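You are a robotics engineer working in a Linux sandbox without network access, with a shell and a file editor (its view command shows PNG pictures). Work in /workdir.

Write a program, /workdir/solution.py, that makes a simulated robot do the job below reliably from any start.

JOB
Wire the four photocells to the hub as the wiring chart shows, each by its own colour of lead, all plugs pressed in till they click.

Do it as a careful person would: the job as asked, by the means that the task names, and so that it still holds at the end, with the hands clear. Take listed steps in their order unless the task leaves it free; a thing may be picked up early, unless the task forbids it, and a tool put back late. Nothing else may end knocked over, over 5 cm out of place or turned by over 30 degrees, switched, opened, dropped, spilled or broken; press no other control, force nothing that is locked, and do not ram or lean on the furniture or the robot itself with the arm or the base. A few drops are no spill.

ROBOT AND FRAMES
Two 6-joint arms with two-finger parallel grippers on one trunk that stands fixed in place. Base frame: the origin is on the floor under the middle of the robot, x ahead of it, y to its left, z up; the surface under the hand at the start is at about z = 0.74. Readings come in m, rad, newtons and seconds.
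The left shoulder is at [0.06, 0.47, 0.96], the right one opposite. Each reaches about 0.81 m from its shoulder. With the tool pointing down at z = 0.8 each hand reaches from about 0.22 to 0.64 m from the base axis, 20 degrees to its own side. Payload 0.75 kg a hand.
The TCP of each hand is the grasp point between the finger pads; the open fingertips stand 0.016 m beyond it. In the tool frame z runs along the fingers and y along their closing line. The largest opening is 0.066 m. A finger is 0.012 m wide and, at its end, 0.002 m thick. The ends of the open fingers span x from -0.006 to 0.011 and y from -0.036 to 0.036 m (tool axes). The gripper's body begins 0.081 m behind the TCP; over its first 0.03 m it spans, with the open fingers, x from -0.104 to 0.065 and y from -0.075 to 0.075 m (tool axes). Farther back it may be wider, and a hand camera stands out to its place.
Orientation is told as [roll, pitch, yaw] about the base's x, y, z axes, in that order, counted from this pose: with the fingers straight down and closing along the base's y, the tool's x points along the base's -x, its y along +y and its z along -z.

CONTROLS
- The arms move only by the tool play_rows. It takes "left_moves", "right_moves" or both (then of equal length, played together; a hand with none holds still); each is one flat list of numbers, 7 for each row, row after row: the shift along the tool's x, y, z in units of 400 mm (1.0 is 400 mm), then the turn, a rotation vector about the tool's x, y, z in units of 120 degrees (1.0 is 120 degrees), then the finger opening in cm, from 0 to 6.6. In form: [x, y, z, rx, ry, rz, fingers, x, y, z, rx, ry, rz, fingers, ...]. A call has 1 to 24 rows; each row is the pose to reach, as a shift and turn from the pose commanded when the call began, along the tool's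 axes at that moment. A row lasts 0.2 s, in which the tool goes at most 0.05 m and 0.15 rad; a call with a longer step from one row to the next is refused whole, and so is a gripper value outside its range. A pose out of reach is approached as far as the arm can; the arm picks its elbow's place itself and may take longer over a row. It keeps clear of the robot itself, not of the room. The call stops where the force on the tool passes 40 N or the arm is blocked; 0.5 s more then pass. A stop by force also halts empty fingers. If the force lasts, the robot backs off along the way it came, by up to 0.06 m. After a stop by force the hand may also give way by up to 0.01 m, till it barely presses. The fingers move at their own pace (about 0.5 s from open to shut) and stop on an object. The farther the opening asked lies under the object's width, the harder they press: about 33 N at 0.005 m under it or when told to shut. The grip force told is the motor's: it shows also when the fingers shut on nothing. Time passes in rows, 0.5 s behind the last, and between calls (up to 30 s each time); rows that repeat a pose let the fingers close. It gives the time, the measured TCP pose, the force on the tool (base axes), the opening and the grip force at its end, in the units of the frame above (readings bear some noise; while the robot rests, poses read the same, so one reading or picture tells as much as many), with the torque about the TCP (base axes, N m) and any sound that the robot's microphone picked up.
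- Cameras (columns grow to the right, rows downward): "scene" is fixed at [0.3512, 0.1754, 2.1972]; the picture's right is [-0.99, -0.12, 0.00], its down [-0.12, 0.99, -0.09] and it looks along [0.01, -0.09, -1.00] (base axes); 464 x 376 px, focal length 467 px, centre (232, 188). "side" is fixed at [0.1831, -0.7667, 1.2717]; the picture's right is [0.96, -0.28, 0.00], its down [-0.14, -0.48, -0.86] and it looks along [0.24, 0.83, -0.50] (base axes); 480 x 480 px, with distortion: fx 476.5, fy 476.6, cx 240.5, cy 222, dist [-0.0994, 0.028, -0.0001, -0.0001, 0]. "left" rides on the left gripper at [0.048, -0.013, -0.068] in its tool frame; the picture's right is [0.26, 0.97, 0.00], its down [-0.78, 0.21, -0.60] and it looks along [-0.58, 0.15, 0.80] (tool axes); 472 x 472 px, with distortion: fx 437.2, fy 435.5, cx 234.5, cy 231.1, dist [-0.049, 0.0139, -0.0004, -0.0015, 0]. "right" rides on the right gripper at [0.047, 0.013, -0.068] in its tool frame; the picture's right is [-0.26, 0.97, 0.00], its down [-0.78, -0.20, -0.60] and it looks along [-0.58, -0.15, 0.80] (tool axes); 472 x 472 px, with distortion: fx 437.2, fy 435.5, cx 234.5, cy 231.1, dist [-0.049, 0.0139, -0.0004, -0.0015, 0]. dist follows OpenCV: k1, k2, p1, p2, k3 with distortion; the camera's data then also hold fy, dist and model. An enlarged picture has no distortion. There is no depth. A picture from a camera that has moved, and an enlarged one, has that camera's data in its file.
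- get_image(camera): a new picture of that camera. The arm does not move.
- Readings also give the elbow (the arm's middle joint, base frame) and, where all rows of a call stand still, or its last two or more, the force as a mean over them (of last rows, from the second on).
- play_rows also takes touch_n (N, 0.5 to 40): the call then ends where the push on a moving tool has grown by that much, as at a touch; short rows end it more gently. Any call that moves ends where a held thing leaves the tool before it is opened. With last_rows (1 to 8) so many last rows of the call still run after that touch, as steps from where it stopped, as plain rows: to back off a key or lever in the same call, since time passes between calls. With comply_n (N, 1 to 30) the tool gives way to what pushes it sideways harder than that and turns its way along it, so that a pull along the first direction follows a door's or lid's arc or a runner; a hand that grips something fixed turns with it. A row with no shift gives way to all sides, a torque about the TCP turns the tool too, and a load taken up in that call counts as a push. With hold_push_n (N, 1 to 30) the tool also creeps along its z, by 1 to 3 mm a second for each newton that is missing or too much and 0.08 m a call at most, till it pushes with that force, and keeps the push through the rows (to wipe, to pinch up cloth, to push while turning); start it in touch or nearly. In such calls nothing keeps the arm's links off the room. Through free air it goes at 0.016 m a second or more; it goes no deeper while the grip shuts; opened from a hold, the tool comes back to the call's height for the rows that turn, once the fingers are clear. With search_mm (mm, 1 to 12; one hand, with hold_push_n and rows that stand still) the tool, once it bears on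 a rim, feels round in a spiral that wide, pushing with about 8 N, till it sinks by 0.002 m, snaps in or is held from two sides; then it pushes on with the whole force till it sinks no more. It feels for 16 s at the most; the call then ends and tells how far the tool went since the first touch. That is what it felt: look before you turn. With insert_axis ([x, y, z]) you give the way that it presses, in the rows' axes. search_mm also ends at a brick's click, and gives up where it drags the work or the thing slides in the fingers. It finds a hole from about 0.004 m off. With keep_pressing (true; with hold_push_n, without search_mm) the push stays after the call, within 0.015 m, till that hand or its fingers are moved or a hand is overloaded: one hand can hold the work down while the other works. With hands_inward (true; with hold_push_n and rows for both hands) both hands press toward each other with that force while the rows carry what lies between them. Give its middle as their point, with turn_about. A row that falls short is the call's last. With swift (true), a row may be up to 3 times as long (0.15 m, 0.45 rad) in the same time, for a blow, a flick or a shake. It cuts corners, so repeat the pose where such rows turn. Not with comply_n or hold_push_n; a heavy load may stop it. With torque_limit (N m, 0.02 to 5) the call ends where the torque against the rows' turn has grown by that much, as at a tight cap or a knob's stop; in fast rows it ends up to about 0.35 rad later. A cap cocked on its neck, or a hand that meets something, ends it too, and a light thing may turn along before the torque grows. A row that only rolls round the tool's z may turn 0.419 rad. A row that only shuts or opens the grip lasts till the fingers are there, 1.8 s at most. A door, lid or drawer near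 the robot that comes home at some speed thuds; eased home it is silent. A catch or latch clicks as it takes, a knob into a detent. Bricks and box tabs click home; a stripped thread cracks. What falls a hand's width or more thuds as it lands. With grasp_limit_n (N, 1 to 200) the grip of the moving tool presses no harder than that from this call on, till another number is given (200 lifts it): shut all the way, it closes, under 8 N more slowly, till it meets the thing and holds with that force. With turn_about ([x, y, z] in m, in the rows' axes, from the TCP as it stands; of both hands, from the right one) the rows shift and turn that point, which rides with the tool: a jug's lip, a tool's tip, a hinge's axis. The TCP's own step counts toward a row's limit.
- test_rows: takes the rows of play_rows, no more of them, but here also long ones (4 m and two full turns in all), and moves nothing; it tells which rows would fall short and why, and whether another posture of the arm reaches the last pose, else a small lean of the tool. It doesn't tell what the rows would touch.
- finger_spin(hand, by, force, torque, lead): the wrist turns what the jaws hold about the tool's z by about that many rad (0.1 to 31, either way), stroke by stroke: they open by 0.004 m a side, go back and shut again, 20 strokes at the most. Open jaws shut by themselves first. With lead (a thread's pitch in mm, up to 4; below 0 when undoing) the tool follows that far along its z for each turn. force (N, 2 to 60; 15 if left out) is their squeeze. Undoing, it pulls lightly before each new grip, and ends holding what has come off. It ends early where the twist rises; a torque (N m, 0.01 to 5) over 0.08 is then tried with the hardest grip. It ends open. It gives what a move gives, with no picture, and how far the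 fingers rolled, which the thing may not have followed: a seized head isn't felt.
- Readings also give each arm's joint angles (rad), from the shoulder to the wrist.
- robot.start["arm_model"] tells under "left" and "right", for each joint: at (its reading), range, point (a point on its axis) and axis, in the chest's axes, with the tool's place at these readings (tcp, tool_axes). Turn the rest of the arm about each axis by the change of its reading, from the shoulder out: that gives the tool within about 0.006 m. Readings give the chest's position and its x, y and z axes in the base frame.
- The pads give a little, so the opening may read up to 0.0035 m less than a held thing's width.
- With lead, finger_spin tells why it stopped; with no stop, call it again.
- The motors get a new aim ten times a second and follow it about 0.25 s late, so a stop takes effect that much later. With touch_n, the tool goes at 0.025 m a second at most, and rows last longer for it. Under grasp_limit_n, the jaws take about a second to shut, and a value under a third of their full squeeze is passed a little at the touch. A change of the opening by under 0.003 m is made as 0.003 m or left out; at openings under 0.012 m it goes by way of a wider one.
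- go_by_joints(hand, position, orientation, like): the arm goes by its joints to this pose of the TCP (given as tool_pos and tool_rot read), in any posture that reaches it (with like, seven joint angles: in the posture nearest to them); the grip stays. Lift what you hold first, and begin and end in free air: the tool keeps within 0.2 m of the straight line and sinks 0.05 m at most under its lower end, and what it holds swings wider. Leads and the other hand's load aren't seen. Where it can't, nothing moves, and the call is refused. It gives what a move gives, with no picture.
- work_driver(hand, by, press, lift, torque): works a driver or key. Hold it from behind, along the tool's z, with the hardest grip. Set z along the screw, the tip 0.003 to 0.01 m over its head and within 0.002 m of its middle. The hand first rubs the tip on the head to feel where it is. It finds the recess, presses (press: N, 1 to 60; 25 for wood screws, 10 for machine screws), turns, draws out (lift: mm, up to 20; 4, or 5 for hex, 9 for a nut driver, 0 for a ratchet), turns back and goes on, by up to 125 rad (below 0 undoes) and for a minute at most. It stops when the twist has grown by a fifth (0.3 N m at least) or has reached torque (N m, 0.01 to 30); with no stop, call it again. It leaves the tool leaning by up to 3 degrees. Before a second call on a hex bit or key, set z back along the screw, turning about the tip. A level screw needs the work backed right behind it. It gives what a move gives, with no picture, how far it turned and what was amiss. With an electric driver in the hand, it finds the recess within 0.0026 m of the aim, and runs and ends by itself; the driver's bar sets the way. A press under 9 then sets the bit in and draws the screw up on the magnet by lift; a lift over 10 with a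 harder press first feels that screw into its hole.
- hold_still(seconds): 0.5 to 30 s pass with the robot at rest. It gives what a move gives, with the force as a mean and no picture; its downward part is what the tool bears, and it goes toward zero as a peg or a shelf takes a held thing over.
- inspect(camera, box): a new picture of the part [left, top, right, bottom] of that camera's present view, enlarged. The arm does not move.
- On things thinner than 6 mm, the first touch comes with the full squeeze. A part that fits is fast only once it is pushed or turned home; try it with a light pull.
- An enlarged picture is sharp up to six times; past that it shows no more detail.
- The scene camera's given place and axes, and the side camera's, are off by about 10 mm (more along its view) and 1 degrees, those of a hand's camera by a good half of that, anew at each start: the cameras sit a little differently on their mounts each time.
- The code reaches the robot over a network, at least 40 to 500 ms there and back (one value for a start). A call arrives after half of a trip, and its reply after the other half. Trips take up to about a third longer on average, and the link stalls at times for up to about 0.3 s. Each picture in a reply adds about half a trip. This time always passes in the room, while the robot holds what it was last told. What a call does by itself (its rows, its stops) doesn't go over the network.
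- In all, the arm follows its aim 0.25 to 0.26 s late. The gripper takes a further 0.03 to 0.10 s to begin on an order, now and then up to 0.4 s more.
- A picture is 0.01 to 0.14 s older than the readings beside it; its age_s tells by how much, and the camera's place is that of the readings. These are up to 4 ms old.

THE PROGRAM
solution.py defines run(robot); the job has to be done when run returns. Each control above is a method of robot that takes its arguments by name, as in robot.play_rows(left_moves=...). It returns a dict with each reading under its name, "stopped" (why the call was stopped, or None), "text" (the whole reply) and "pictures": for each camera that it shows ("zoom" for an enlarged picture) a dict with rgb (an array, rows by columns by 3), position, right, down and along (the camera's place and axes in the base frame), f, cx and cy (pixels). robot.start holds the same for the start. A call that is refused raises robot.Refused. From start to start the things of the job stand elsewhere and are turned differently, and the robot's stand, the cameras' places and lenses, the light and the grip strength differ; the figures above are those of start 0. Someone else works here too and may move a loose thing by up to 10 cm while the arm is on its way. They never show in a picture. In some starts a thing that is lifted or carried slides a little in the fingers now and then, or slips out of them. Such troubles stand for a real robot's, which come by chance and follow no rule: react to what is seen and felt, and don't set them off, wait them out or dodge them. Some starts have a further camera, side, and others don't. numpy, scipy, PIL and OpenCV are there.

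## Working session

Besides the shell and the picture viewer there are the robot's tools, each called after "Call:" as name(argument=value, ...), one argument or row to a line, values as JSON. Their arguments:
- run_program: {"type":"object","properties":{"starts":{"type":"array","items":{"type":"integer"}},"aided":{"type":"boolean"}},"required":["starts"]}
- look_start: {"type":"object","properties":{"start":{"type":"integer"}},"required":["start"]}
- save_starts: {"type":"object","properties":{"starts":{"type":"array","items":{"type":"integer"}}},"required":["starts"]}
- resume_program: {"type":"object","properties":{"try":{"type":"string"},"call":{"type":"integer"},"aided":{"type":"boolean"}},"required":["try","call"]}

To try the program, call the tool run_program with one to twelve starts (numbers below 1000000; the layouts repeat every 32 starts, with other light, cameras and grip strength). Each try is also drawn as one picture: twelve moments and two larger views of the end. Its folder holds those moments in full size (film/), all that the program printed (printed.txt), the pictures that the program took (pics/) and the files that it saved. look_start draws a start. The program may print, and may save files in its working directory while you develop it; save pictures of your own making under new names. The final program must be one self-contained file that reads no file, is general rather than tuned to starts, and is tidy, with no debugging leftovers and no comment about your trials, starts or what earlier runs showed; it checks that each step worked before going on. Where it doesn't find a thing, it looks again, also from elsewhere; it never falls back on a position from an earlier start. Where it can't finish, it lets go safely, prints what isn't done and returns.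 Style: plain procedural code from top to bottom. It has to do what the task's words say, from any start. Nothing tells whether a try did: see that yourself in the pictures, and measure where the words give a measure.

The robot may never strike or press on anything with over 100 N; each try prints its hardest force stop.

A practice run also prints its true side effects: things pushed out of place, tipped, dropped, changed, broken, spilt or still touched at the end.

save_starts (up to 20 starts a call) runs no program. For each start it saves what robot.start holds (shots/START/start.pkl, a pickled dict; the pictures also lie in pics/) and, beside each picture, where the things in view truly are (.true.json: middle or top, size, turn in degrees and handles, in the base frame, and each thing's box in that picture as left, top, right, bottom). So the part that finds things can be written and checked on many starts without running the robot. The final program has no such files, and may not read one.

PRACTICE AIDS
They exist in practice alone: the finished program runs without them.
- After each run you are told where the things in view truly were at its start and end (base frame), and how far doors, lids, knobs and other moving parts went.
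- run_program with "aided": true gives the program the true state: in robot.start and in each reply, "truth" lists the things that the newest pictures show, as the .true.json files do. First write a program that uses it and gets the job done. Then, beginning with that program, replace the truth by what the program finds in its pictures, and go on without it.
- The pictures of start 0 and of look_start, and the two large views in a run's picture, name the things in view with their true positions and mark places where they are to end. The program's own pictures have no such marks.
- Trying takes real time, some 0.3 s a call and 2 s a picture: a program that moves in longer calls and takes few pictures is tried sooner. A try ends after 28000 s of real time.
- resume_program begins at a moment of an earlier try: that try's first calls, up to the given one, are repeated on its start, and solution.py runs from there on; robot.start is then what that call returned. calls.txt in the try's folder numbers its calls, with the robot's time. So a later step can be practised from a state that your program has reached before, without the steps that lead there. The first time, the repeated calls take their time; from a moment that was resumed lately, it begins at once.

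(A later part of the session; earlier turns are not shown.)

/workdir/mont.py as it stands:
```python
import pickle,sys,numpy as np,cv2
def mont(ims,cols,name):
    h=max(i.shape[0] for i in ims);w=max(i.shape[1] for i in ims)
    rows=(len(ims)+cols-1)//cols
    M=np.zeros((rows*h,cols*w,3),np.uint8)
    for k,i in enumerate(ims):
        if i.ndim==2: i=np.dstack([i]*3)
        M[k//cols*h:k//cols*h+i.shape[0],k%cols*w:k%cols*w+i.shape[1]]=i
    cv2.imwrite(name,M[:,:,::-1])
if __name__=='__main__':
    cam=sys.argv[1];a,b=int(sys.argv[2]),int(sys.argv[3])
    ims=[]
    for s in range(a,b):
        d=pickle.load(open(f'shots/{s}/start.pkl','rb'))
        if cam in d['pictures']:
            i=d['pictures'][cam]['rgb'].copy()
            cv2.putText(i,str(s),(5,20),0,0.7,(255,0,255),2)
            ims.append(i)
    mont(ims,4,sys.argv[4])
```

View /workdir/tmp/a.png

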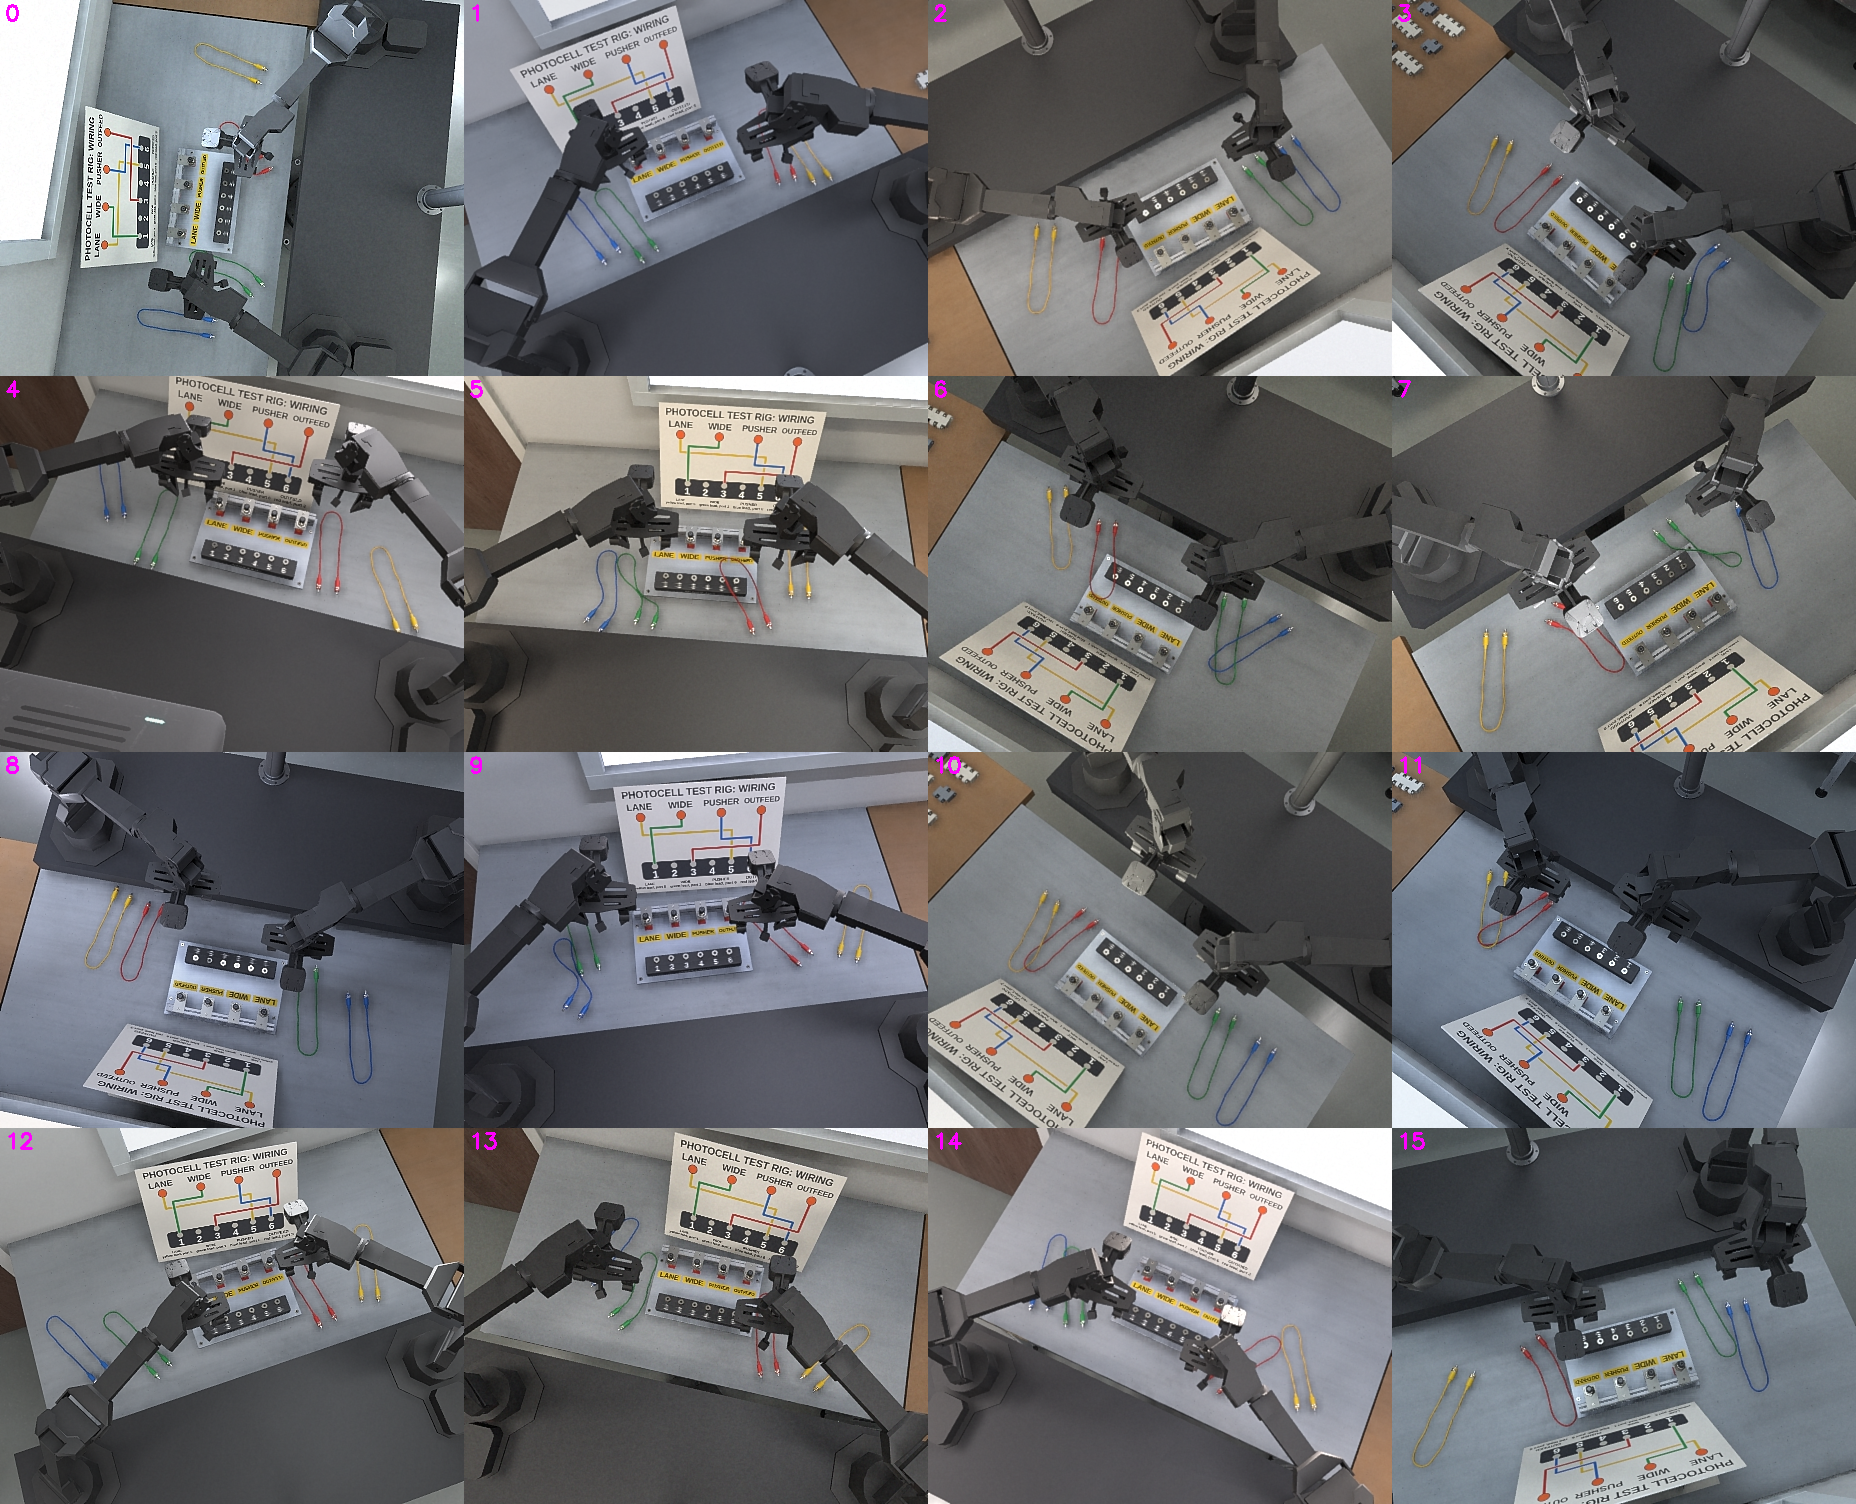

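View /workdir/tmp/b.png

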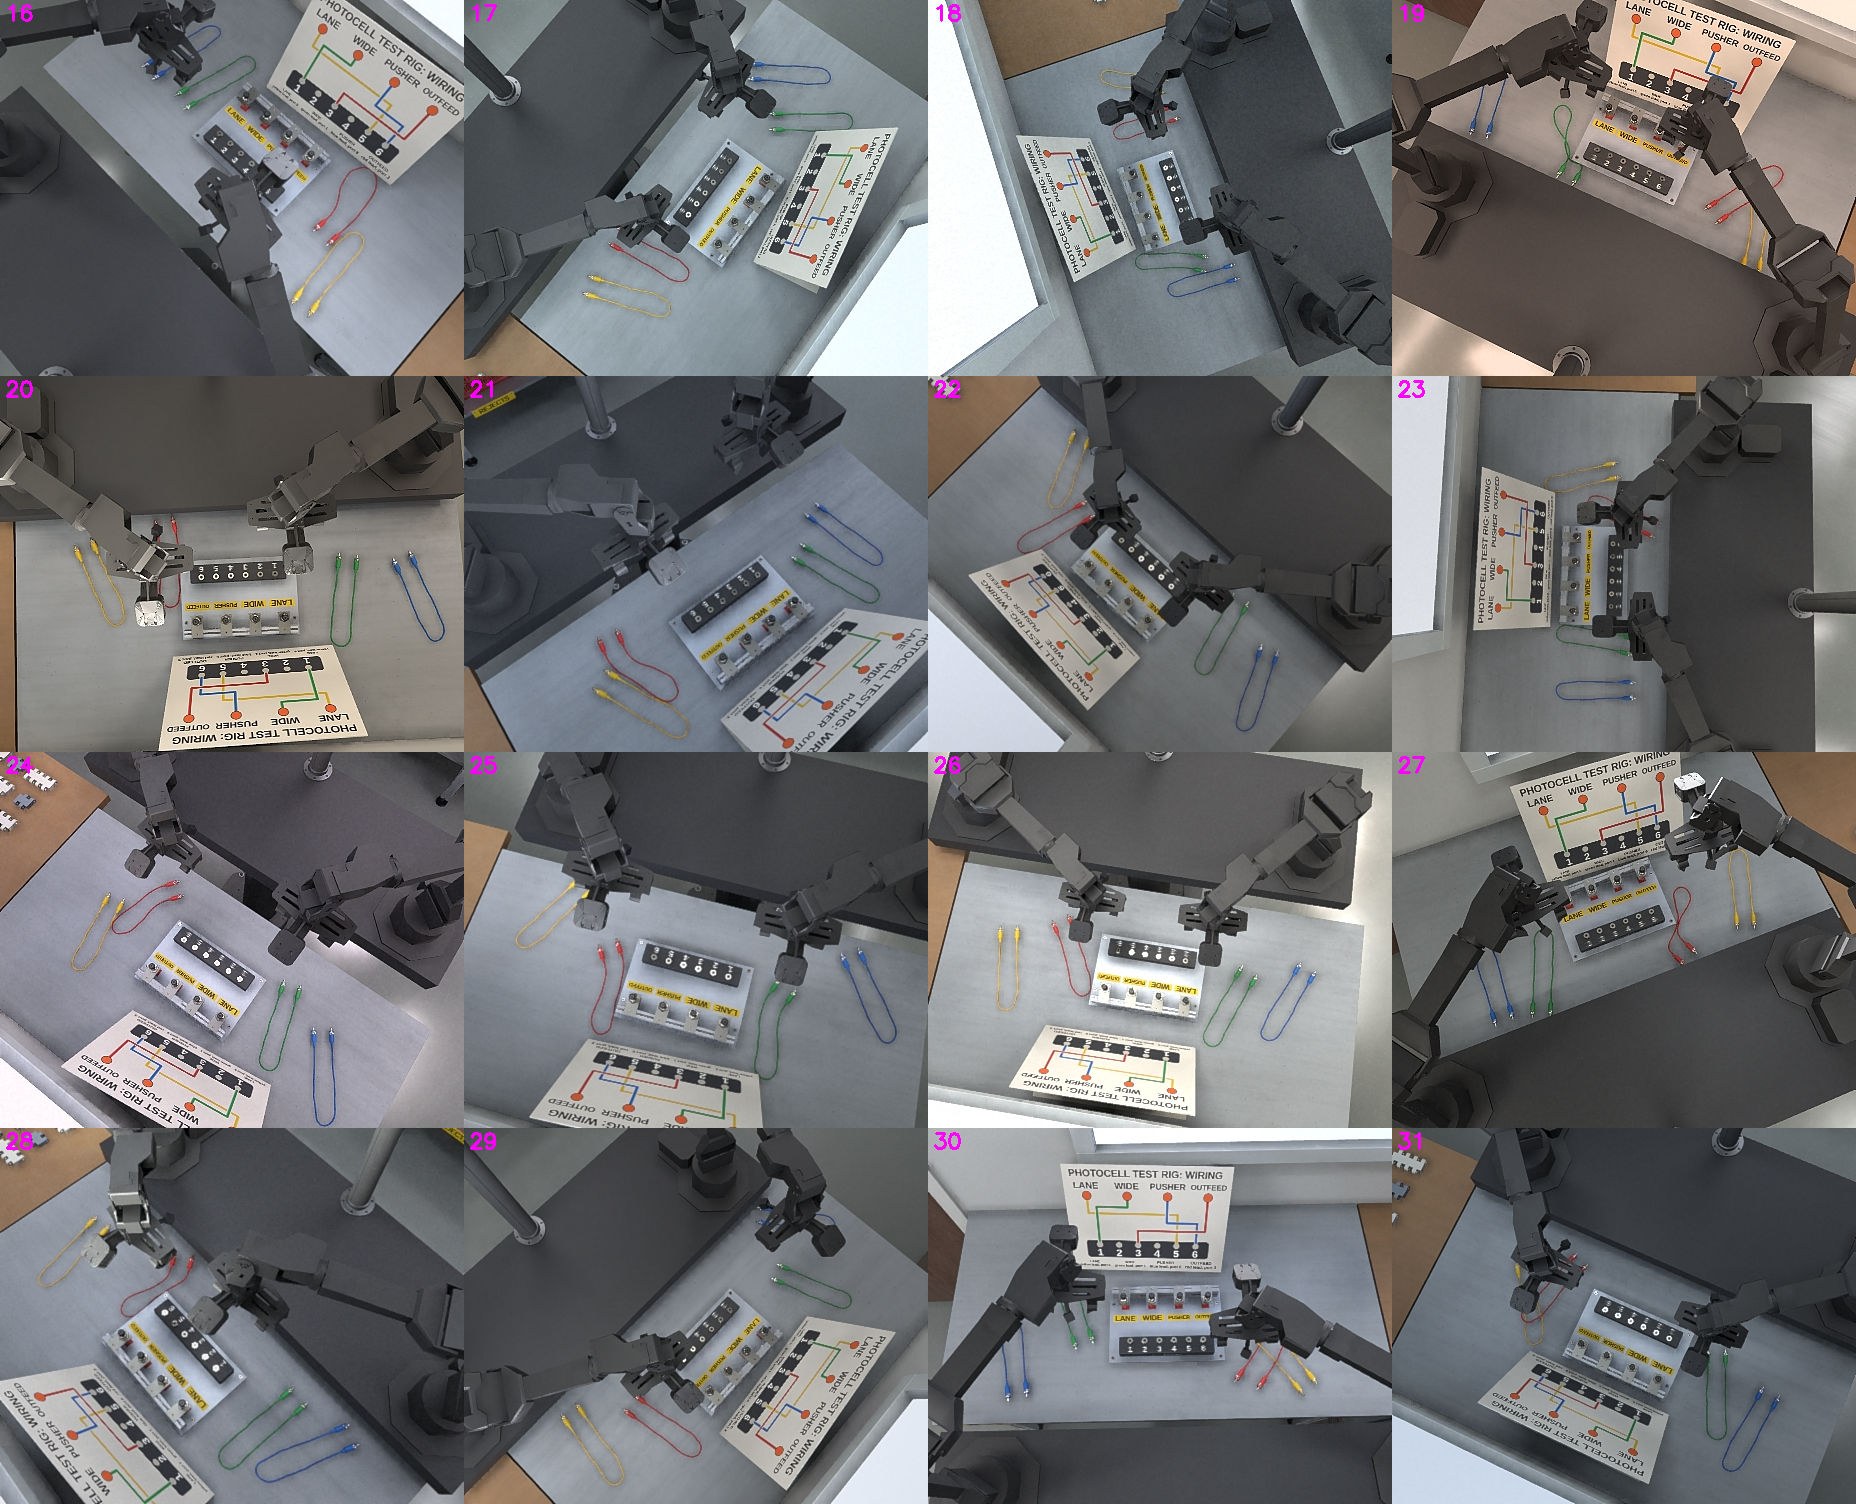

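```bash
cd /workdir; cat > tmp/l.py <<'E'
import json,glob,pickle,numpy as np
for s in range(40):
    th={}
    for f in glob.glob(f'shots/{s}/pics/*.true.json'):
        for t in json.load(open(f))['things']:
            th[(t['name'],tuple(t['centre']))]=t
    d=pickle.load(open(f'shots/{s}/start.pkl','rb'))
    out=f"{s} side={'side' in d['pictures']:d} ch={d['chest position']} "
    for k in sorted(th):
        t=th[k]
        if 'lead' in t['name']: continue
        out+=f" {t['name'][0]}({t['centre'][0]:.2f},{t['centre'][1]:.2f},{t['centre'][2]:.3f},{t.get('yaw'):.0f})"
    print(out)
print({k[0] for k in th})
E
python3 tmp/l.py
```

```text
0 side=1 ch=[-0.0, 0.0001, 0.9598]  b(0.39,0.44,0.746,-92) b(0.40,0.49,0.746,-92) g(0.26,0.31,0.746,-130) g(0.29,0.34,0.746,-130) r(0.28,-0.04,0.746,-58) r(0.30,-0.08,0.746,-58) w(0.70,0.09,0.873,-83) y(0.34,-0.36,0.746,-106) y(0.35,-0.32,0.746,-106)
1 side=1 ch=[-0.0001, 0.0001, 0.9601]  b(0.26,0.33,0.746,-74) b(0.27,0.28,0.746,-74) g(0.22,0.23,0.746,-74) g(0.23,0.18,0.746,-74) r(0.26,-0.26,0.746,-101) r(0.27,-0.21,0.746,-101) w(0.65,0.11,0.873,-89) y(0.22,-0.34,0.746,-83) y(0.23,-0.30,0.746,-89)
2 side=1 ch=[-0.0001, 0.0001, 0.9599]  b(0.37,0.51,0.746,-83) b(0.38,0.46,0.746,-83) g(0.37,0.39,0.746,-76) g(0.38,0.34,0.746,-76) r(0.36,-0.11,0.746,-125) r(0.39,-0.07,0.746,-125) w(0.64,0.09,0.873,-86) y(0.24,-0.25,0.746,-123) y(0.27,-0.21,0.746,-123)
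3 side=1 ch=[0.0001, -0.0001, 0.96]  b(0.26,0.30,0.746,-103) b(0.28,0.34,0.746,-103) g(0.38,0.31,0.746,-64) g(0.41,0.26,0.746,-64) r(0.39,-0.21,0.746,-93) r(0.39,-0.16,0.746,-93) w(0.70,0.07,0.873,-85) y(0.41,-0.34,0.746,-67) y(0.43,-0.39,0.746,-67)
4 side=1 ch=[0.0001, -0.0, 0.9601]  b(0.33,0.40,0.746,-63) b(0.35,0.35,0.746,-63) g(0.23,0.22,0.746,-90) g(0.23,0.27,0.746,-90) r(0.28,-0.21,0.746,-83) r(0.28,-0.26,0.746,-83) w(0.57,0.06,0.873,-90) y(0.21,-0.42,0.746,-63) y(0.23,-0.47,0.746,-63)
5 side=1 ch=[-0.0, -0.0001, 0.9599]  b(0.21,0.23,0.746,-123) b(0.23,0.27,0.746,-123) g(0.23,0.10,0.746,-101) g(0.24,0.14,0.746,-101) r(0.24,-0.16,0.746,-67) r(0.26,-0.20,0.746,-67) w(0.68,-0.09,0.873,-90) y(0.35,-0.27,0.746,-89) y(0.35,-0.32,0.746,-89)
6 side=1 ch=[-0.0002, -0.0001, 0.9599]  b(0.29,0.37,0.746,-123) b(0.31,0.41,0.746,-121) g(0.29,0.27,0.746,-75) g(0.32,0.22,0.746,-75) r(0.28,-0.14,0.746,-67) r(0.30,-0.18,0.746,-67) y(0.25,-0.32,0.746,-56) y(0.28,-0.36,0.746,-56)
7 side=1 ch=[-0.0001, -0.0001, 0.9601]  b(0.35,0.24,0.746,-110) b(0.37,0.29,0.746,-110) g(0.29,0.07,0.746,-81) g(0.29,0.03,0.746,-81) r(0.31,-0.29,0.746,-53) r(0.34,-0.33,0.746,-53) y(0.28,-0.49,0.746,-122) y(0.30,-0.45,0.746,-122)
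8 side=1 ch=[-0.0001, -0.0, 0.9599]  b(0.37,0.36,0.746,-78) b(0.38,0.31,0.746,-78) g(0.33,0.22,0.746,-81) g(0.33,0.17,0.746,-81) r(0.22,-0.24,0.746,-107) r(0.23,-0.29,0.746,-100) w(0.66,-0.06,0.873,-93) y(0.20,-0.39,0.746,-99) y(0.22,-0.34,0.746,-102)
9 side=1 ch=[0.0, 0.0001, 0.96]  b(0.25,0.33,0.746,-125) b(0.27,0.36,0.746,-125) g(0.36,0.33,0.746,-76) g(0.38,0.28,0.746,-76) r(0.32,-0.24,0.746,-52) r(0.34,-0.28,0.746,-52) w(0.66,-0.03,0.873,-93) y(0.31,-0.41,0.746,-116) y(0.33,-0.37,0.746,-116)
10 side=1 ch=[0.0, -0.0, 0.9599]  b(0.39,0.35,0.746,-85) b(0.40,0.30,0.746,-85) g(0.39,0.22,0.746,-76) g(0.40,0.17,0.746,-76) r(0.41,-0.30,0.746,-101) r(0.41,-0.26,0.746,-106) y(0.43,-0.42,0.746,-74) y(0.44,-0.37,0.746,-69)
11 side=1 ch=[0.0, 0.0002, 0.96]  b(0.32,0.48,0.746,-82) b(0.33,0.43,0.746,-82) g(0.32,0.34,0.746,-67) g(0.34,0.29,0.746,-67) r(0.27,-0.19,0.746,-109) r(0.29,-0.16,0.746,-103) w(0.65,0.13,0.873,-96) y(0.28,-0.32,0.746,-60) y(0.31,-0.36,0.746,-63)
12 side=1 ch=[-0.0002, -0.0, 0.9599]  b(0.32,0.39,0.746,-63) b(0.34,0.34,0.746,-63) g(0.28,0.22,0.746,-63) g(0.30,0.18,0.746,-63) r(0.27,-0.26,0.746,-81) r(0.28,-0.31,0.746,-81) w(0.65,-0.10,0.873,-98) y(0.29,-0.45,0.746,-107) y(0.30,-0.41,0.746,-107)
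13 side=1 ch=[-0.0001, 0.0001, 0.96]  b(0.42,0.34,0.746,-112) b(0.43,0.39,0.746,-112) g(0.31,0.23,0.746,-128) g(0.34,0.27,0.746,-128) r(0.27,-0.17,0.746,-69) r(0.28,-0.21,0.746,-69) w(0.68,-0.03,0.873,-94) y(0.26,-0.33,0.746,-125) y(0.29,-0.29,0.746,-125)
14 side=1 ch=[0.0002, -0.0001, 0.96]  b(0.30,0.46,0.746,-79) b(0.32,0.41,0.746,-80) g(0.30,0.35,0.746,-64) g(0.32,0.30,0.746,-62) r(0.30,-0.13,0.746,-120) r(0.33,-0.09,0.746,-121) y(0.36,-0.33,0.746,-61) y(0.38,-0.37,0.746,-56)
15 side=1 ch=[0.0, 0.0, 0.9602]  b(0.34,0.42,0.746,-94) b(0.35,0.47,0.746,-94) g(0.24,0.37,0.746,-80) g(0.25,0.32,0.746,-80) r(0.30,-0.07,0.746,-64) r(0.32,-0.11,0.746,-64) w(0.64,0.05,0.873,-90) y(0.33,-0.30,0.746,-125) y(0.35,-0.26,0.746,-125)
16 side=1 ch=[-0.0, 0.0001, 0.9599]  b(0.46,0.43,0.746,-98) b(0.47,0.47,0.746,-98) g(0.46,0.30,0.746,-103) g(0.47,0.35,0.746,-103) r(0.46,-0.21,0.746,-94) r(0.47,-0.17,0.746,-94) y(0.30,-0.24,0.746,-82) y(0.30,-0.29,0.746,-82)
17 side=1 ch=[-0.0, 0.0, 0.9601]  b(0.29,0.52,0.746,-56) b(0.31,0.48,0.746,-56) g(0.42,0.43,0.746,-53) g(0.45,0.39,0.746,-53) r(0.28,-0.11,0.746,-81) r(0.29,-0.16,0.746,-81) w(0.68,0.27,0.873,-80) y(0.30,-0.26,0.746,-69) y(0.32,-0.30,0.746,-69)
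18 side=1 ch=[0.0, -0.0001, 0.9601]  b(0.26,0.27,0.746,-93) b(0.26,0.32,0.746,-93) g(0.33,0.21,0.746,-120) g(0.36,0.25,0.746,-120) r(0.26,-0.27,0.746,-89) r(0.26,-0.32,0.746,-89) w(0.65,-0.09,0.873,-86) y(0.25,-0.43,0.746,-119) y(0.28,-0.39,0.746,-119)
19 side=1 ch=[0.0, 0.0, 0.9599]  b(0.22,0.53,0.746,-77) b(0.23,0.48,0.746,-77) g(0.21,0.20,0.746,-95) g(0.21,0.25,0.746,-95) r(0.28,-0.21,0.746,-121) r(0.30,-0.17,0.746,-122) w(0.60,0.05,0.873,-87) y(0.19,-0.30,0.746,-83) y(0.20,-0.35,0.746,-78)
20 side=1 ch=[-0.0, -0.0, 0.9601]  b(0.33,0.50,0.746,-70) b(0.34,0.45,0.746,-70) g(0.33,0.30,0.746,-99) g(0.33,0.35,0.746,-99) r(0.20,-0.14,0.746,-80) w(0.65,0.06,0.873,-89) y(0.25,-0.35,0.746,-67) y(0.27,-0.40,0.746,-67)
21 side=1 ch=[-0.0, -0.0002, 0.9601]  b(0.34,0.37,0.746,-81) b(0.35,0.32,0.746,-81) g(0.41,0.25,0.746,-72) g(0.43,0.20,0.746,-72) r(0.30,-0.34,0.746,-100) r(0.31,-0.29,0.746,-100) y(0.38,-0.36,0.746,-66) y(0.40,-0.40,0.746,-66)
22 side=1 ch=[0.0, -0.0001, 0.9601]  b(0.29,0.42,0.746,-67) b(0.31,0.38,0.746,-67) g(0.25,0.27,0.746,-77) g(0.26,0.22,0.746,-77) r(0.35,-0.28,0.746,-107) r(0.37,-0.23,0.746,-107) w(0.63,-0.07,0.873,-94) y(0.20,-0.40,0.746,-67) y(0.22,-0.44,0.746,-67)
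23 side=1 ch=[-0.0002, -0.0001, 0.9599]  b(0.29,0.30,0.746,-87) b(0.29,0.25,0.746,-87) g(0.29,0.12,0.746,-103) g(0.30,0.17,0.746,-103) r(0.22,-0.25,0.746,-112) r(0.24,-0.20,0.746,-112) w(0.64,-0.12,0.873,-90) y(0.35,-0.38,0.746,-75) y(0.36,-0.43,0.746,-75)
24 side=1 ch=[0.0, -0.0002, 0.9602]  b(0.43,0.46,0.746,-56) b(0.46,0.42,0.746,-56) g(0.38,0.33,0.746,-74) g(0.40,0.28,0.746,-74) r(0.32,-0.16,0.746,-127) r(0.35,-0.12,0.746,-127) y(0.47,-0.24,0.746,-78) y(0.48,-0.29,0.746,-78)
25 side=1 ch=[0.0001, -0.0001, 0.9599]  b(0.25,0.34,0.746,-56) b(0.28,0.30,0.746,-56) g(0.38,0.14,0.746,-112) g(0.40,0.19,0.746,-112) r(0.39,-0.27,0.746,-55) r(0.42,-0.31,0.746,-55) w(0.71,-0.05,0.873,-86) y(0.25,-0.44,0.746,-118) y(0.27,-0.39,0.746,-118)
26 side=1 ch=[-0.0, -0.0001, 0.9598]  b(0.36,0.49,0.746,-113) b(0.38,0.54,0.746,-113) g(0.40,0.33,0.746,-111) g(0.42,0.38,0.746,-111) r(0.33,-0.17,0.746,-57) r(0.36,-0.21,0.746,-57) w(0.73,0.03,0.873,-89) y(0.39,-0.32,0.746,-79) y(0.40,-0.36,0.746,-79)
27 side=1 ch=[0.0001, 0.0, 0.9601]  b(0.24,0.28,0.746,-90) b(0.24,0.33,0.746,-90) g(0.20,0.18,0.746,-110) g(0.22,0.23,0.746,-110) r(0.20,-0.19,0.746,-64) r(0.22,-0.23,0.746,-64) w(0.63,-0.14,0.873,-93) y(0.23,-0.43,0.746,-109) y(0.25,-0.39,0.746,-109)
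28 side=1 ch=[0.0, 0.0001, 0.9599]  b(0.22,0.37,0.746,-111) b(0.24,0.41,0.746,-111) g(0.26,0.23,0.746,-93) g(0.26,0.27,0.746,-93) r(0.20,-0.19,0.746,-54) r(0.23,-0.23,0.746,-54) w(0.64,0.07,0.873,-87) y(0.32,-0.43,0.746,-78) y(0.32,-0.48,0.746,-78)
29 side=1 ch=[-0.0, -0.0002, 0.96]  b(0.21,0.55,0.746,-54) b(0.24,0.51,0.746,-54) g(0.38,0.44,0.746,-71) g(0.39,0.40,0.746,-71) r(0.34,-0.13,0.746,-81) r(0.34,-0.17,0.746,-81) w(0.64,0.17,0.873,-85) y(0.23,-0.31,0.746,-99) y(0.23,-0.26,0.746,-99)
30 side=1 ch=[0.0002, 0.0001, 0.96]  b(0.28,0.49,0.746,-78) b(0.29,0.45,0.746,-78) g(0.41,0.33,0.746,-70) g(0.43,0.28,0.746,-70) r(0.29,-0.17,0.747,-129) r(0.31,-0.11,0.746,-129) w(0.72,0.12,0.873,-93) y(0.28,-0.26,0.746,-57) y(0.30,-0.30,0.746,-58)
31 side=1 ch=[0.0001, -0.0001, 0.9601]  b(0.38,0.36,0.746,-96) b(0.39,0.41,0.746,-96) g(0.33,0.24,0.746,-67) g(0.35,0.19,0.746,-67) r(0.25,-0.27,0.746,-109) r(0.27,-0.23,0.746,-113) w(0.63,-0.05,0.873,-90) y(0.32,-0.35,0.747,-62) y(0.34,-0.40,0.746,-55)
32 side=1 ch=[0.0001, -0.0001, 0.96]  b(0.39,0.44,0.746,-92) b(0.40,0.49,0.746,-92) g(0.26,0.31,0.746,-130) g(0.29,0.34,0.746,-130) r(0.28,-0.04,0.746,-58) r(0.30,-0.08,0.746,-58) w(0.70,0.09,0.873,-83) y(0.34,-0.36,0.746,-106) y(0.35,-0.32,0.746,-106)
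33 side=1 ch=[0.0001, 0.0001, 0.9601]  b(0.26,0.33,0.746,-74) b(0.27,0.28,0.746,-74) g(0.22,0.23,0.746,-74) g(0.23,0.18,0.746,-74) r(0.26,-0.26,0.746,-101) r(0.27,-0.21,0.746,-101) w(0.65,0.11,0.873,-89) y(0.22,-0.34,0.746,-83) y(0.23,-0.30,0.746,-89)
34 side=1 ch=[-0.0001, 0.0001, 0.96]  b(0.37,0.51,0.746,-83) b(0.38,0.46,0.746,-83) g(0.37,0.39,0.746,-76) g(0.38,0.34,0.746,-76) r(0.36,-0.11,0.746,-125) r(0.39,-0.07,0.746,-125) w(0.64,0.09,0.873,-86) y(0.24,-0.25,0.746,-123) y(0.27,-0.21,0.746,-123)
35 side=1 ch=[-0.0, -0.0001, 0.9603]  b(0.26,0.30,0.746,-103) b(0.28,0.34,0.746,-103) g(0.38,0.31,0.746,-64) g(0.41,0.26,0.746,-64) r(0.39,-0.21,0.746,-93) r(0.39,-0.16,0.746,-93) w(0.70,0.07,0.873,-85) y(0.41,-0.34,0.746,-67) y(0.43,-0.39,0.746,-67)
36 side=1 ch=[0.0002, -0.0, 0.9601]  b(0.33,0.40,0.746,-63) b(0.35,0.35,0.746,-63) g(0.23,0.22,0.746,-90) g(0.23,0.27,0.746,-90) r(0.28,-0.21,0.746,-83) r(0.28,-0.26,0.746,-83) w(0.57,0.06,0.873,-90) y(0.21,-0.42,0.746,-63) y(0.23,-0.47,0.746,-63)
37 side=1 ch=[0.0, 0.0002, 0.9601]  b(0.21,0.23,0.746,-123) b(0.23,0.27,0.746,-123) g(0.23,0.10,0.746,-101) g(0.24,0.14,0.746,-101) r(0.24,-0.16,0.746,-67) r(0.26,-0.20,0.746,-67) w(0.68,-0.09,0.873,-90) y(0.35,-0.27,0.746,-89) y(0.35,-0.32,0.746,-89)
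38 side=1 ch=[0.0001, 0.0001, 0.96]  b(0.29,0.37,0.746,-123) b(0.31,0.41,0.746,-121) g(0.29,0.27,0.746,-75) g(0.32,0.22,0.746,-75) r(0.28,-0.14,0.746,-67) r(0.30,-0.18,0.746,-67) y(0.25,-0.32,0.746,-56) y(0.28,-0.36,0.746,-56)
39 side=1 ch=[-0.0, 0.0001, 0.96]  b(0.35,0.24,0.746,-110) b(0.37,0.29,0.746,-110) g(0.29,0.07,0.746,-81) g(0.29,0.03,0.746,-81) r(0.31,-0.29,0.746,-53) r(0.34,-0.33,0.746,-53) w(0.71,-0.16,0.873,-91) y(0.28,-0.49,0.746,-122) y(0.30,-0.45,0.746,-122)
{'wiring chart', 'blue plug', 'green plug', 'yellow plug', 'red plug', 'yellow lead', 'red lead', 'blue lead', 'green lead'}
```

```bash
cd /workdir
cat > solution.py <<'E'
import numpy as np, pickle
def run(robot):
    r=robot.inspect(camera='side',box=[180,170,340,310]); print(r['text']); print({k:v for k,v in r['pictures']['zoom'].items() if k!='rgb'}, r['pictures']['zoom']['rgb'].shape)
    r=robot.inspect(camera='side',box=[235,345,315,425])
    r=robot.inspect(camera='right',box=[280,200,380,300]); print(r['text']);print({k:v for k,v in r['pictures']['zoom'].items() if k!='rgb'}, r['pictures']['zoom']['rgb'].shape)
    r=robot.inspect(camera='right',box=[280,50,380,150])
    r=robot.play_rows(left_moves=[0.1,0.06,0,0,0,0,6.6, 0.2,0.12,0,0,0,0,6.6, 0.2,0.2,0.08,0,0,0,6.6, 0.2,0.28,0.16,0,0,0,6.6, 0.2,0.36,0.24,0,0,0,6.6,0.15,0.4,0.32,0,0,0,6.6,0.1,0.4,0.42,0,0,0,6.6,0.1,0.4,0.52,0,0,0,6.6])
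    print(r['text']); print(r.keys(), r['pictures'].keys())
    print(r.get('truth'))
    r=robot.get_image(camera='left'); print(r['text']); print(r.keys())
    r=robot.inspect(camera='left',box=[120,80,360,320])
    r=robot.hold_still(seconds=1); print(r['text']); print(r.keys())
    r=robot.test_rows(left_moves=[0.1,0.06,0,0,0,0,6.6, -2,0,0,0,0,0,6.6]); print(r)
    r=robot.go_by_joints(hand='right',position=[0.38,0.03,0.86],orientation=[0,-0.8,0.0]); print(r['text']); print(r.keys())
    r=robot.get_image(camera='right')
    r=robot.get_image(camera='side')
    r=robot.inspect(camera='side',box=[130,100,340,310])
    r=robot.inspect(camera='scene',box=[160,140,280,260])
E
```

```text
(no output)
```

Call:
run_program(
  starts=[0],
  aided=true,
)

```text
start 0: the program ran to its end; ended at 14 s after 14 calls; force stops 0; side effects: none; picture: runs/003_start0/film.png
truly, at the start (base frame, m): yellow lead middle [0.463, -0.377, 0.743]; yellow plug middle [0.349, -0.318, 0.746], turned -106.0 degrees; yellow plug middle [0.335, -0.365, 0.746], turned -106.0 degrees; green lead middle [0.386, 0.276, 0.743]; green plug middle [0.289, 0.343, 0.746], turned -130.0 degrees; green plug middle [0.258, 0.306, 0.746], turned -130.0 degrees; blue lead middle [0.521, 0.461, 0.743]; blue plug middle [0.396, 0.489, 0.746], turned -92.0 degrees; blue plug middle [0.394, 0.441, 0.746], turned -92.0 degrees; red lead middle [0.373, -0.105, 0.743]; red plug middle [0.277, -0.038, 0.746], turned -58.0 degrees; red plug middle [0.303, -0.078, 0.746], turned -58.0 degrees; wiring chart middle [0.701, 0.09, 0.873], turned -83.0 degrees
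truly, at the end (base frame, m): yellow lead middle [0.463, -0.377, 0.743]; yellow plug middle [0.349, -0.318, 0.746], turned -106.0 degrees; yellow plug middle [0.335, -0.365, 0.746], turned -106.0 degrees; green lead middle [0.386, 0.276, 0.743]; green plug middle [0.289, 0.343, 0.746], turned -130.0 degrees; green plug middle [0.258, 0.306, 0.746], turned -130.0 degrees; blue lead middle [0.521, 0.461, 0.743]; blue plug middle [0.396, 0.489, 0.746], turned -92.0 degrees; blue plug middle [0.394, 0.441, 0.746], turned -92.0 degrees; red lead middle [0.373, -0.105, 0.743]; red plug middle [0.277, -0.038, 0.746], turned -58.0 degrees; red plug middle [0.303, -0.078, 0.746], turned -58.0 degrees; wiring chart middle [0.701, 0.09, 0.873], turned -83.0 degrees
.273, 0.742], [0.306, 0.328, 0.746]], 'top_z': 0.747}, {'name': 'green plug', 'centre': [0.289, 0.343, 0.746], 'size': [0.013, 0.013, 0.05], 'yaw': -130.0, 'tilt': 90, 'foot_top_z': [0.74, 0.753]}, {'name': 'green plug', 'centre': [0.258, 0.306, 0.746], 'size': [0.013, 0.013, 0.05], 'yaw': -130.0, 'tilt': 90, 'foot_top_z': [0.74, 0.753]}, {'name': 'blue lead', 'centre': [0.521, 0.461, 0.743], 'corners': [[0.417, 0.44, 0.746], [0.609, 0.441, 0.742], [0.607, 0.474, 0.742], [0.418, 0.488, 0.746]], 'top_z': 0.747}, {'name': 'blue plug', 'centre': [0.396, 0.489, 0.746], 'size': [0.013, 0.013, 0.05], 'yaw': -92.0, 'tilt': 90, 'foot_top_z': [0.74, 0.753]}, {'name': 'blue plug', 'centre': [0.394, 0.441, 0.746], 'size': [0.013, 0.013, 0.05], 'yaw': -92.0, 'tilt': 90, 'foot_top_z': [0.74, 0.753]}, {'name': 'red lead', 'centre': [0.373, -0.105, 0.743], 'corners': [[0.296, -0.026, 0.746], [0.412, -0.176, 0.742], [0.44, -0.151, 0.742], [0.314, -0.019, 0.746]], 'top_z': 0.747}, {'name': 'red plug', 'centre': [0.277, -0.038, 0.746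], 'size': [0.013, 0.013, 0.05], 'yaw': -58.0, 'tilt': 90, 'foot_top_z': [0.74, 0.753]}, {'name': 'red plug', 'centre': [0.303, -0.078, 0.746], 'size': [0.013, 0.013, 0.05], 'yaw': -58.0, 'tilt': 90, 'foot_top_z': [0.74, 0.753]}, {'name': 'wiring chart', 'centre': [0.701, 0.09, 0.873], 'size': [0.42, 0.193, 0.265], 'yaw': -83.0, 'tilt': 0, 'foot_top_z': [0.74, 1.005]}], 'pictures': {}}
time_s: 11.1
left_tool_pos: [0.3744, 0.4572, 0.8282]
left_tool_rot: [0.003, 0.01, 0.0]
left_ft_force: [0.2, 0.0, 1.9]
left_wrist_torque: [0.01, 0.08, 0.06]
left_width: 0.0659
left_grip_force: 0.0
left_joint angles: [0.042, 0.173, 0.0, 2.21, -0.003, 0.77, 0.042]
left_elbow: [0.17, 0.465, 1.245]
right_tool_pos: [0.38, 0.0269, 0.8534]
right_tool_rot: [-0.018, -0.789, 0.005]
right_ft_force: [1.6, 0.9, 2.9]
right_wrist_torque: [-0.09, 0.06, -0.02]
right_width: 0.0659
right_grip_force: 0.0
right_joint angles: [1.229, 0.815, 0.0, 1.197, -0.892, 1.042, 1.669]
right_elbow: [0.1469, -0.226, 1.122]
chest position: [-0.0, 0.0001, 0.9598]
chest axes: [[1.0, 0.0, 0.0], [0.0, 1.0, 0.0], [0.0, 0.0, 1.0]]
dict_keys(['stopped', 'text', 'time_s', 'left_tool_pos', 'left_tool_rot', 'left_ft_force', 'left_wrist_torque', 'left_width', 'left_grip_force', 'left_joint angles', 'left_elbow', 'right_tool_pos', 'right_tool_rot', 'right_ft_force', 'right_wrist_torque', 'right_width', 'right_grip_force', 'right_joint angles', 'right_elbow', 'chest position', 'chest axes', 'truth', 'pictures'])
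```

```bash
cd /workdir; ls -R runs/003_start0; cat runs/003_start0/calls.txt; cut -c1-400 runs/003_start0/printed.txt | head -90
```

```text
runs/003_start0:
calls.txt
film
film.png
pics
printed.txt
solution.py

runs/003_start0/film:
00_0s.png
01_0s.png
02_5s.png
03_5s.png
04_5s.png
05_5s.png
06_11s.png
07_11s.png
08_11s.png
09_11s.png
10_14s.png
11_14s.png

runs/003_start0/pics:
000_left.json
000_left.png
000_right.json
000_right.png
000_scene.json
000_scene.png
000_side.json
000_side.png
001_zoom.json
001_zoom.png
002_zoom.json
002_zoom.png
003_zoom.json
003_zoom.png
004_zoom.json
004_zoom.png
007_left.json
007_left.png
008_zoom.json
008_zoom.png
013_right.json
013_right.png
014_side.json
014_side.png
015_zoom.json
015_zoom.png
016_zoom.json
016_zoom.png
1 0.3 s inspect
2 1.0 s inspect
3 1.8 s inspect
4 2.4 s inspect
5 5.2 s play_rows
6 5.7 s get_image
7 6.3 s inspect
8 8.5 s hold_still
9 8.9 s test_rows
10 11.1 s go_by_joints
11 11.5 s get_image
12 12.1 s get_image
13 12.8 s inspect
14 13.5 s inspect
2.98 times; it has an f, cx and cy of its own
{'position': array([ 0.1831, -0.7667,  1.2717]), 'right': array([ 0.9596, -0.2815,  0.    ]), 'down': array([-0.1419, -0.4838, -0.8636]), 'along': array([ 0.2431,  0.8287, -0.5042]), 'f': 1419.5, 'cx': 181.1, 'cy': 185.7, 'age_s': 0.071} (480, 480, 3)
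4.66 times; it has an f, cx and cy of its own
{'position': array([ 0.3002, -0.0371,  1.0498]), 'right': array([ 0.2495,  0.9681, -0.0251]), 'down': array([ 0.7865, -0.1875,  0.5885]), 'along': array([ 0.5649, -0.1666, -0.8081]), 'f': 2038.8, 'cx': -212.4, 'cy': 146.5, 'age_s': 0.026} (472, 472, 3)
time_s: 5.2
left_tool_pos: [0.3754, 0.4571, 0.83]
left_tool_rot: [0.002, 0.009, 0.0]
left_ft_force: [0.9, -0.6, 3.0]
left_wrist_torque: [-0.02, 0.01, 0.07]
left_width: 0.0659
left_grip_force: 0.1
left_joint angles: [0.042, 0.169, 0.0, 2.206, -0.003, 0.775, 0.042]
left_elbow: [0.169, 0.4652, 1.246]
right_tool_pos: [0.3475, -0.0502, 0.9816]
right_tool_rot: [-0.021, 0.016, 0.007]
right_ft_force: [-1.2, -0.7, -2.0]
right_wrist_torque: [0.05, -0.02, -0.01]
right_width: 0.0659
right_grip_force: 0.1
right_joint angles: [0.97, 0.579, 0.0, 0.983, 0.002, 1.607, 0.962]
right_elbow: [0.1809, -0.293, 1.1779]
left joints allow a turn about the tool's z of: [2.967, -2.967]
chest position: [-0.0, 0.0001, 0.9598]
chest axes: [[1.0, 0.0, 0.0], [0.0, 1.0, 0.0], [0.0, 0.0, 1.0]]
dict_keys(['stopped', 'text', 'time_s', 'left_tool_pos', 'left_tool_rot', 'left_ft_force', 'left_wrist_torque', 'left_width', 'left_grip_force', 'left_joint angles', 'left_elbow', 'right_tool_pos', 'right_tool_rot', 'right_ft_force', 'right_wrist_torque', 'right_width', 'right_grip_force', 'right_joint angles', 'right_elbow', "left joints allow a turn about the tool's z of", 'chest position', 'che
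[{'name': 'yellow lead', 'centre': [0.463, -0.377, 0.743], 'corners': [[0.357, -0.371, 0.746], [0.543, -0.418, 0.742], [0.55, -0.386, 0.742], [0.371, -0.325, 0.746]], 'top_z': 0.747}, {'name': 'yellow plug', 'centre': [0.349, -0.318, 0.746], 'size': [0.013, 0.013, 0.05], 'yaw': -106.0, 'tilt': 90, 'foot_top_z': [0.74, 0.753]}, {'name': 'yellow plug', 'centre': [0.335, -0.365, 0.746], 'size': [0.01
taken
dict_keys(['stopped', 'text', 'taken', 'truth', 'pictures'])
time_s: 8.5
left_tool_pos: [0.3748, 0.4571, 0.8285]
left_tool_rot: [0.002, 0.009, 0.0]
left_ft_force: [1.7, -0.4, 3.0]
left_mean force: [0.93, -0.21, 2.69]
left_wrist_torque: [0.0, 0.1, 0.04]
left_width: 0.0659
left_grip_force: 0.0
left_joint angles: [0.042, 0.173, 0.0, 2.208, -0.003, 0.771, 0.042]
left_elbow: [0.17, 0.465, 1.245]
right_tool_pos: [0.3475, -0.0502, 0.9817]
right_tool_rot: [-0.021, 0.016, 0.007]
right_ft_force: [-0.7, -0.5, -1.3]
right_mean force: [-0.97, -1.36, -0.87]
right_wrist_torque: [0.12, 0.0, -0.02]
right_width: 0.0659
right_grip_force: 0.0
right_joint angles: [0.97, 0.579, 0.0, 0.983, 0.002, 1.607, 0.962]
right_elbow: [0.1809, -0.293, 1.1779]
chest position: [-0.0, 0.0001, 0.9598]
chest axes: [[1.0, 0.0, 0.0], [0.0, 1.0, 0.0], [0.0, 0.0, 1.0]]
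dict_keys(['stopped', 'text', 'time_s', 'left_tool_pos', 'left_tool_rot', 'left_ft_force', 'left_mean force', 'left_wrist_torque', 'left_width', 'left_grip_force', 'left_joint angles', 'left_elbow', 'right_tool_pos', 'right_tool_rot', 'right_ft_force', 'right_mean force', 'right_wrist_torque', 'right_width', 'right_grip_force', 'right_joint angles', 'right_elbow', 'chest position', 'chest axes', '
{'stopped': None, 'text': 'left hand would fall short: row 2 (row 2: joint 2 at its end (1 is at the shoulder); short by 0.514 m and 0.0 rad; no clear posture reaches the last pose from here)', 'left hand would fall short': 'row 2 (row 2: joint 2 at its end (1 is at the shoulder); short by 0.514 m and 0.0 rad; no clear posture reaches the last pose from here)', 'truth': [{'name': 'yellow lead', 'c
time_s: 11.1
left_tool_pos: [0.3744, 0.4572, 0.8282]
left_tool_rot: [0.003, 0.01, 0.0]
left_ft_force: [0.2, 0.0, 1.9]
left_wrist_torque: [0.01, 0.08, 0.06]
left_width: 0.0659
left_grip_force: 0.0
left_joint angles: [0.042, 0.173, 0.0, 2.21, -0.003, 0.77, 0.042]
left_elbow: [0.17, 0.465, 1.245]
right_tool_pos: [0.38, 0.0269, 0.8534]
right_tool_rot: [-0.018, -0.789, 0.005]
right_ft_force: [1.6, 0.9, 2.9]
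right_wrist_torque: [-0.09, 0.06, -0.02]
right_width: 0.0659
right_grip_force: 0.0
right_joint angles: [1.229, 0.815, 0.0, 1.197, -0.892, 1.042, 1.669]
right_elbow: [0.1469, -0.226, 1.122]
chest position: [-0.0, 0.0001, 0.9598]
chest axes: [[1.0, 0.0, 0.0], [0.0, 1.0, 0.0], [0.0, 0.0, 1.0]]
dict_keys(['stopped', 'text', 'time_s', 'left_tool_pos', 'left_tool_rot', 'left_ft_force', 'left_wrist_torque', 'left_width', 'left_grip_force', 'left_joint angles', 'left_elbow', 'right_tool_pos', 'right_tool_rot', 'right_ft_force', 'right_wrist_torque', 'right_width', 'right_grip_force', 'right_joint angles', 'right_elbow', 'chest position', 'chest axes', 'truth', 'pictures'])
```

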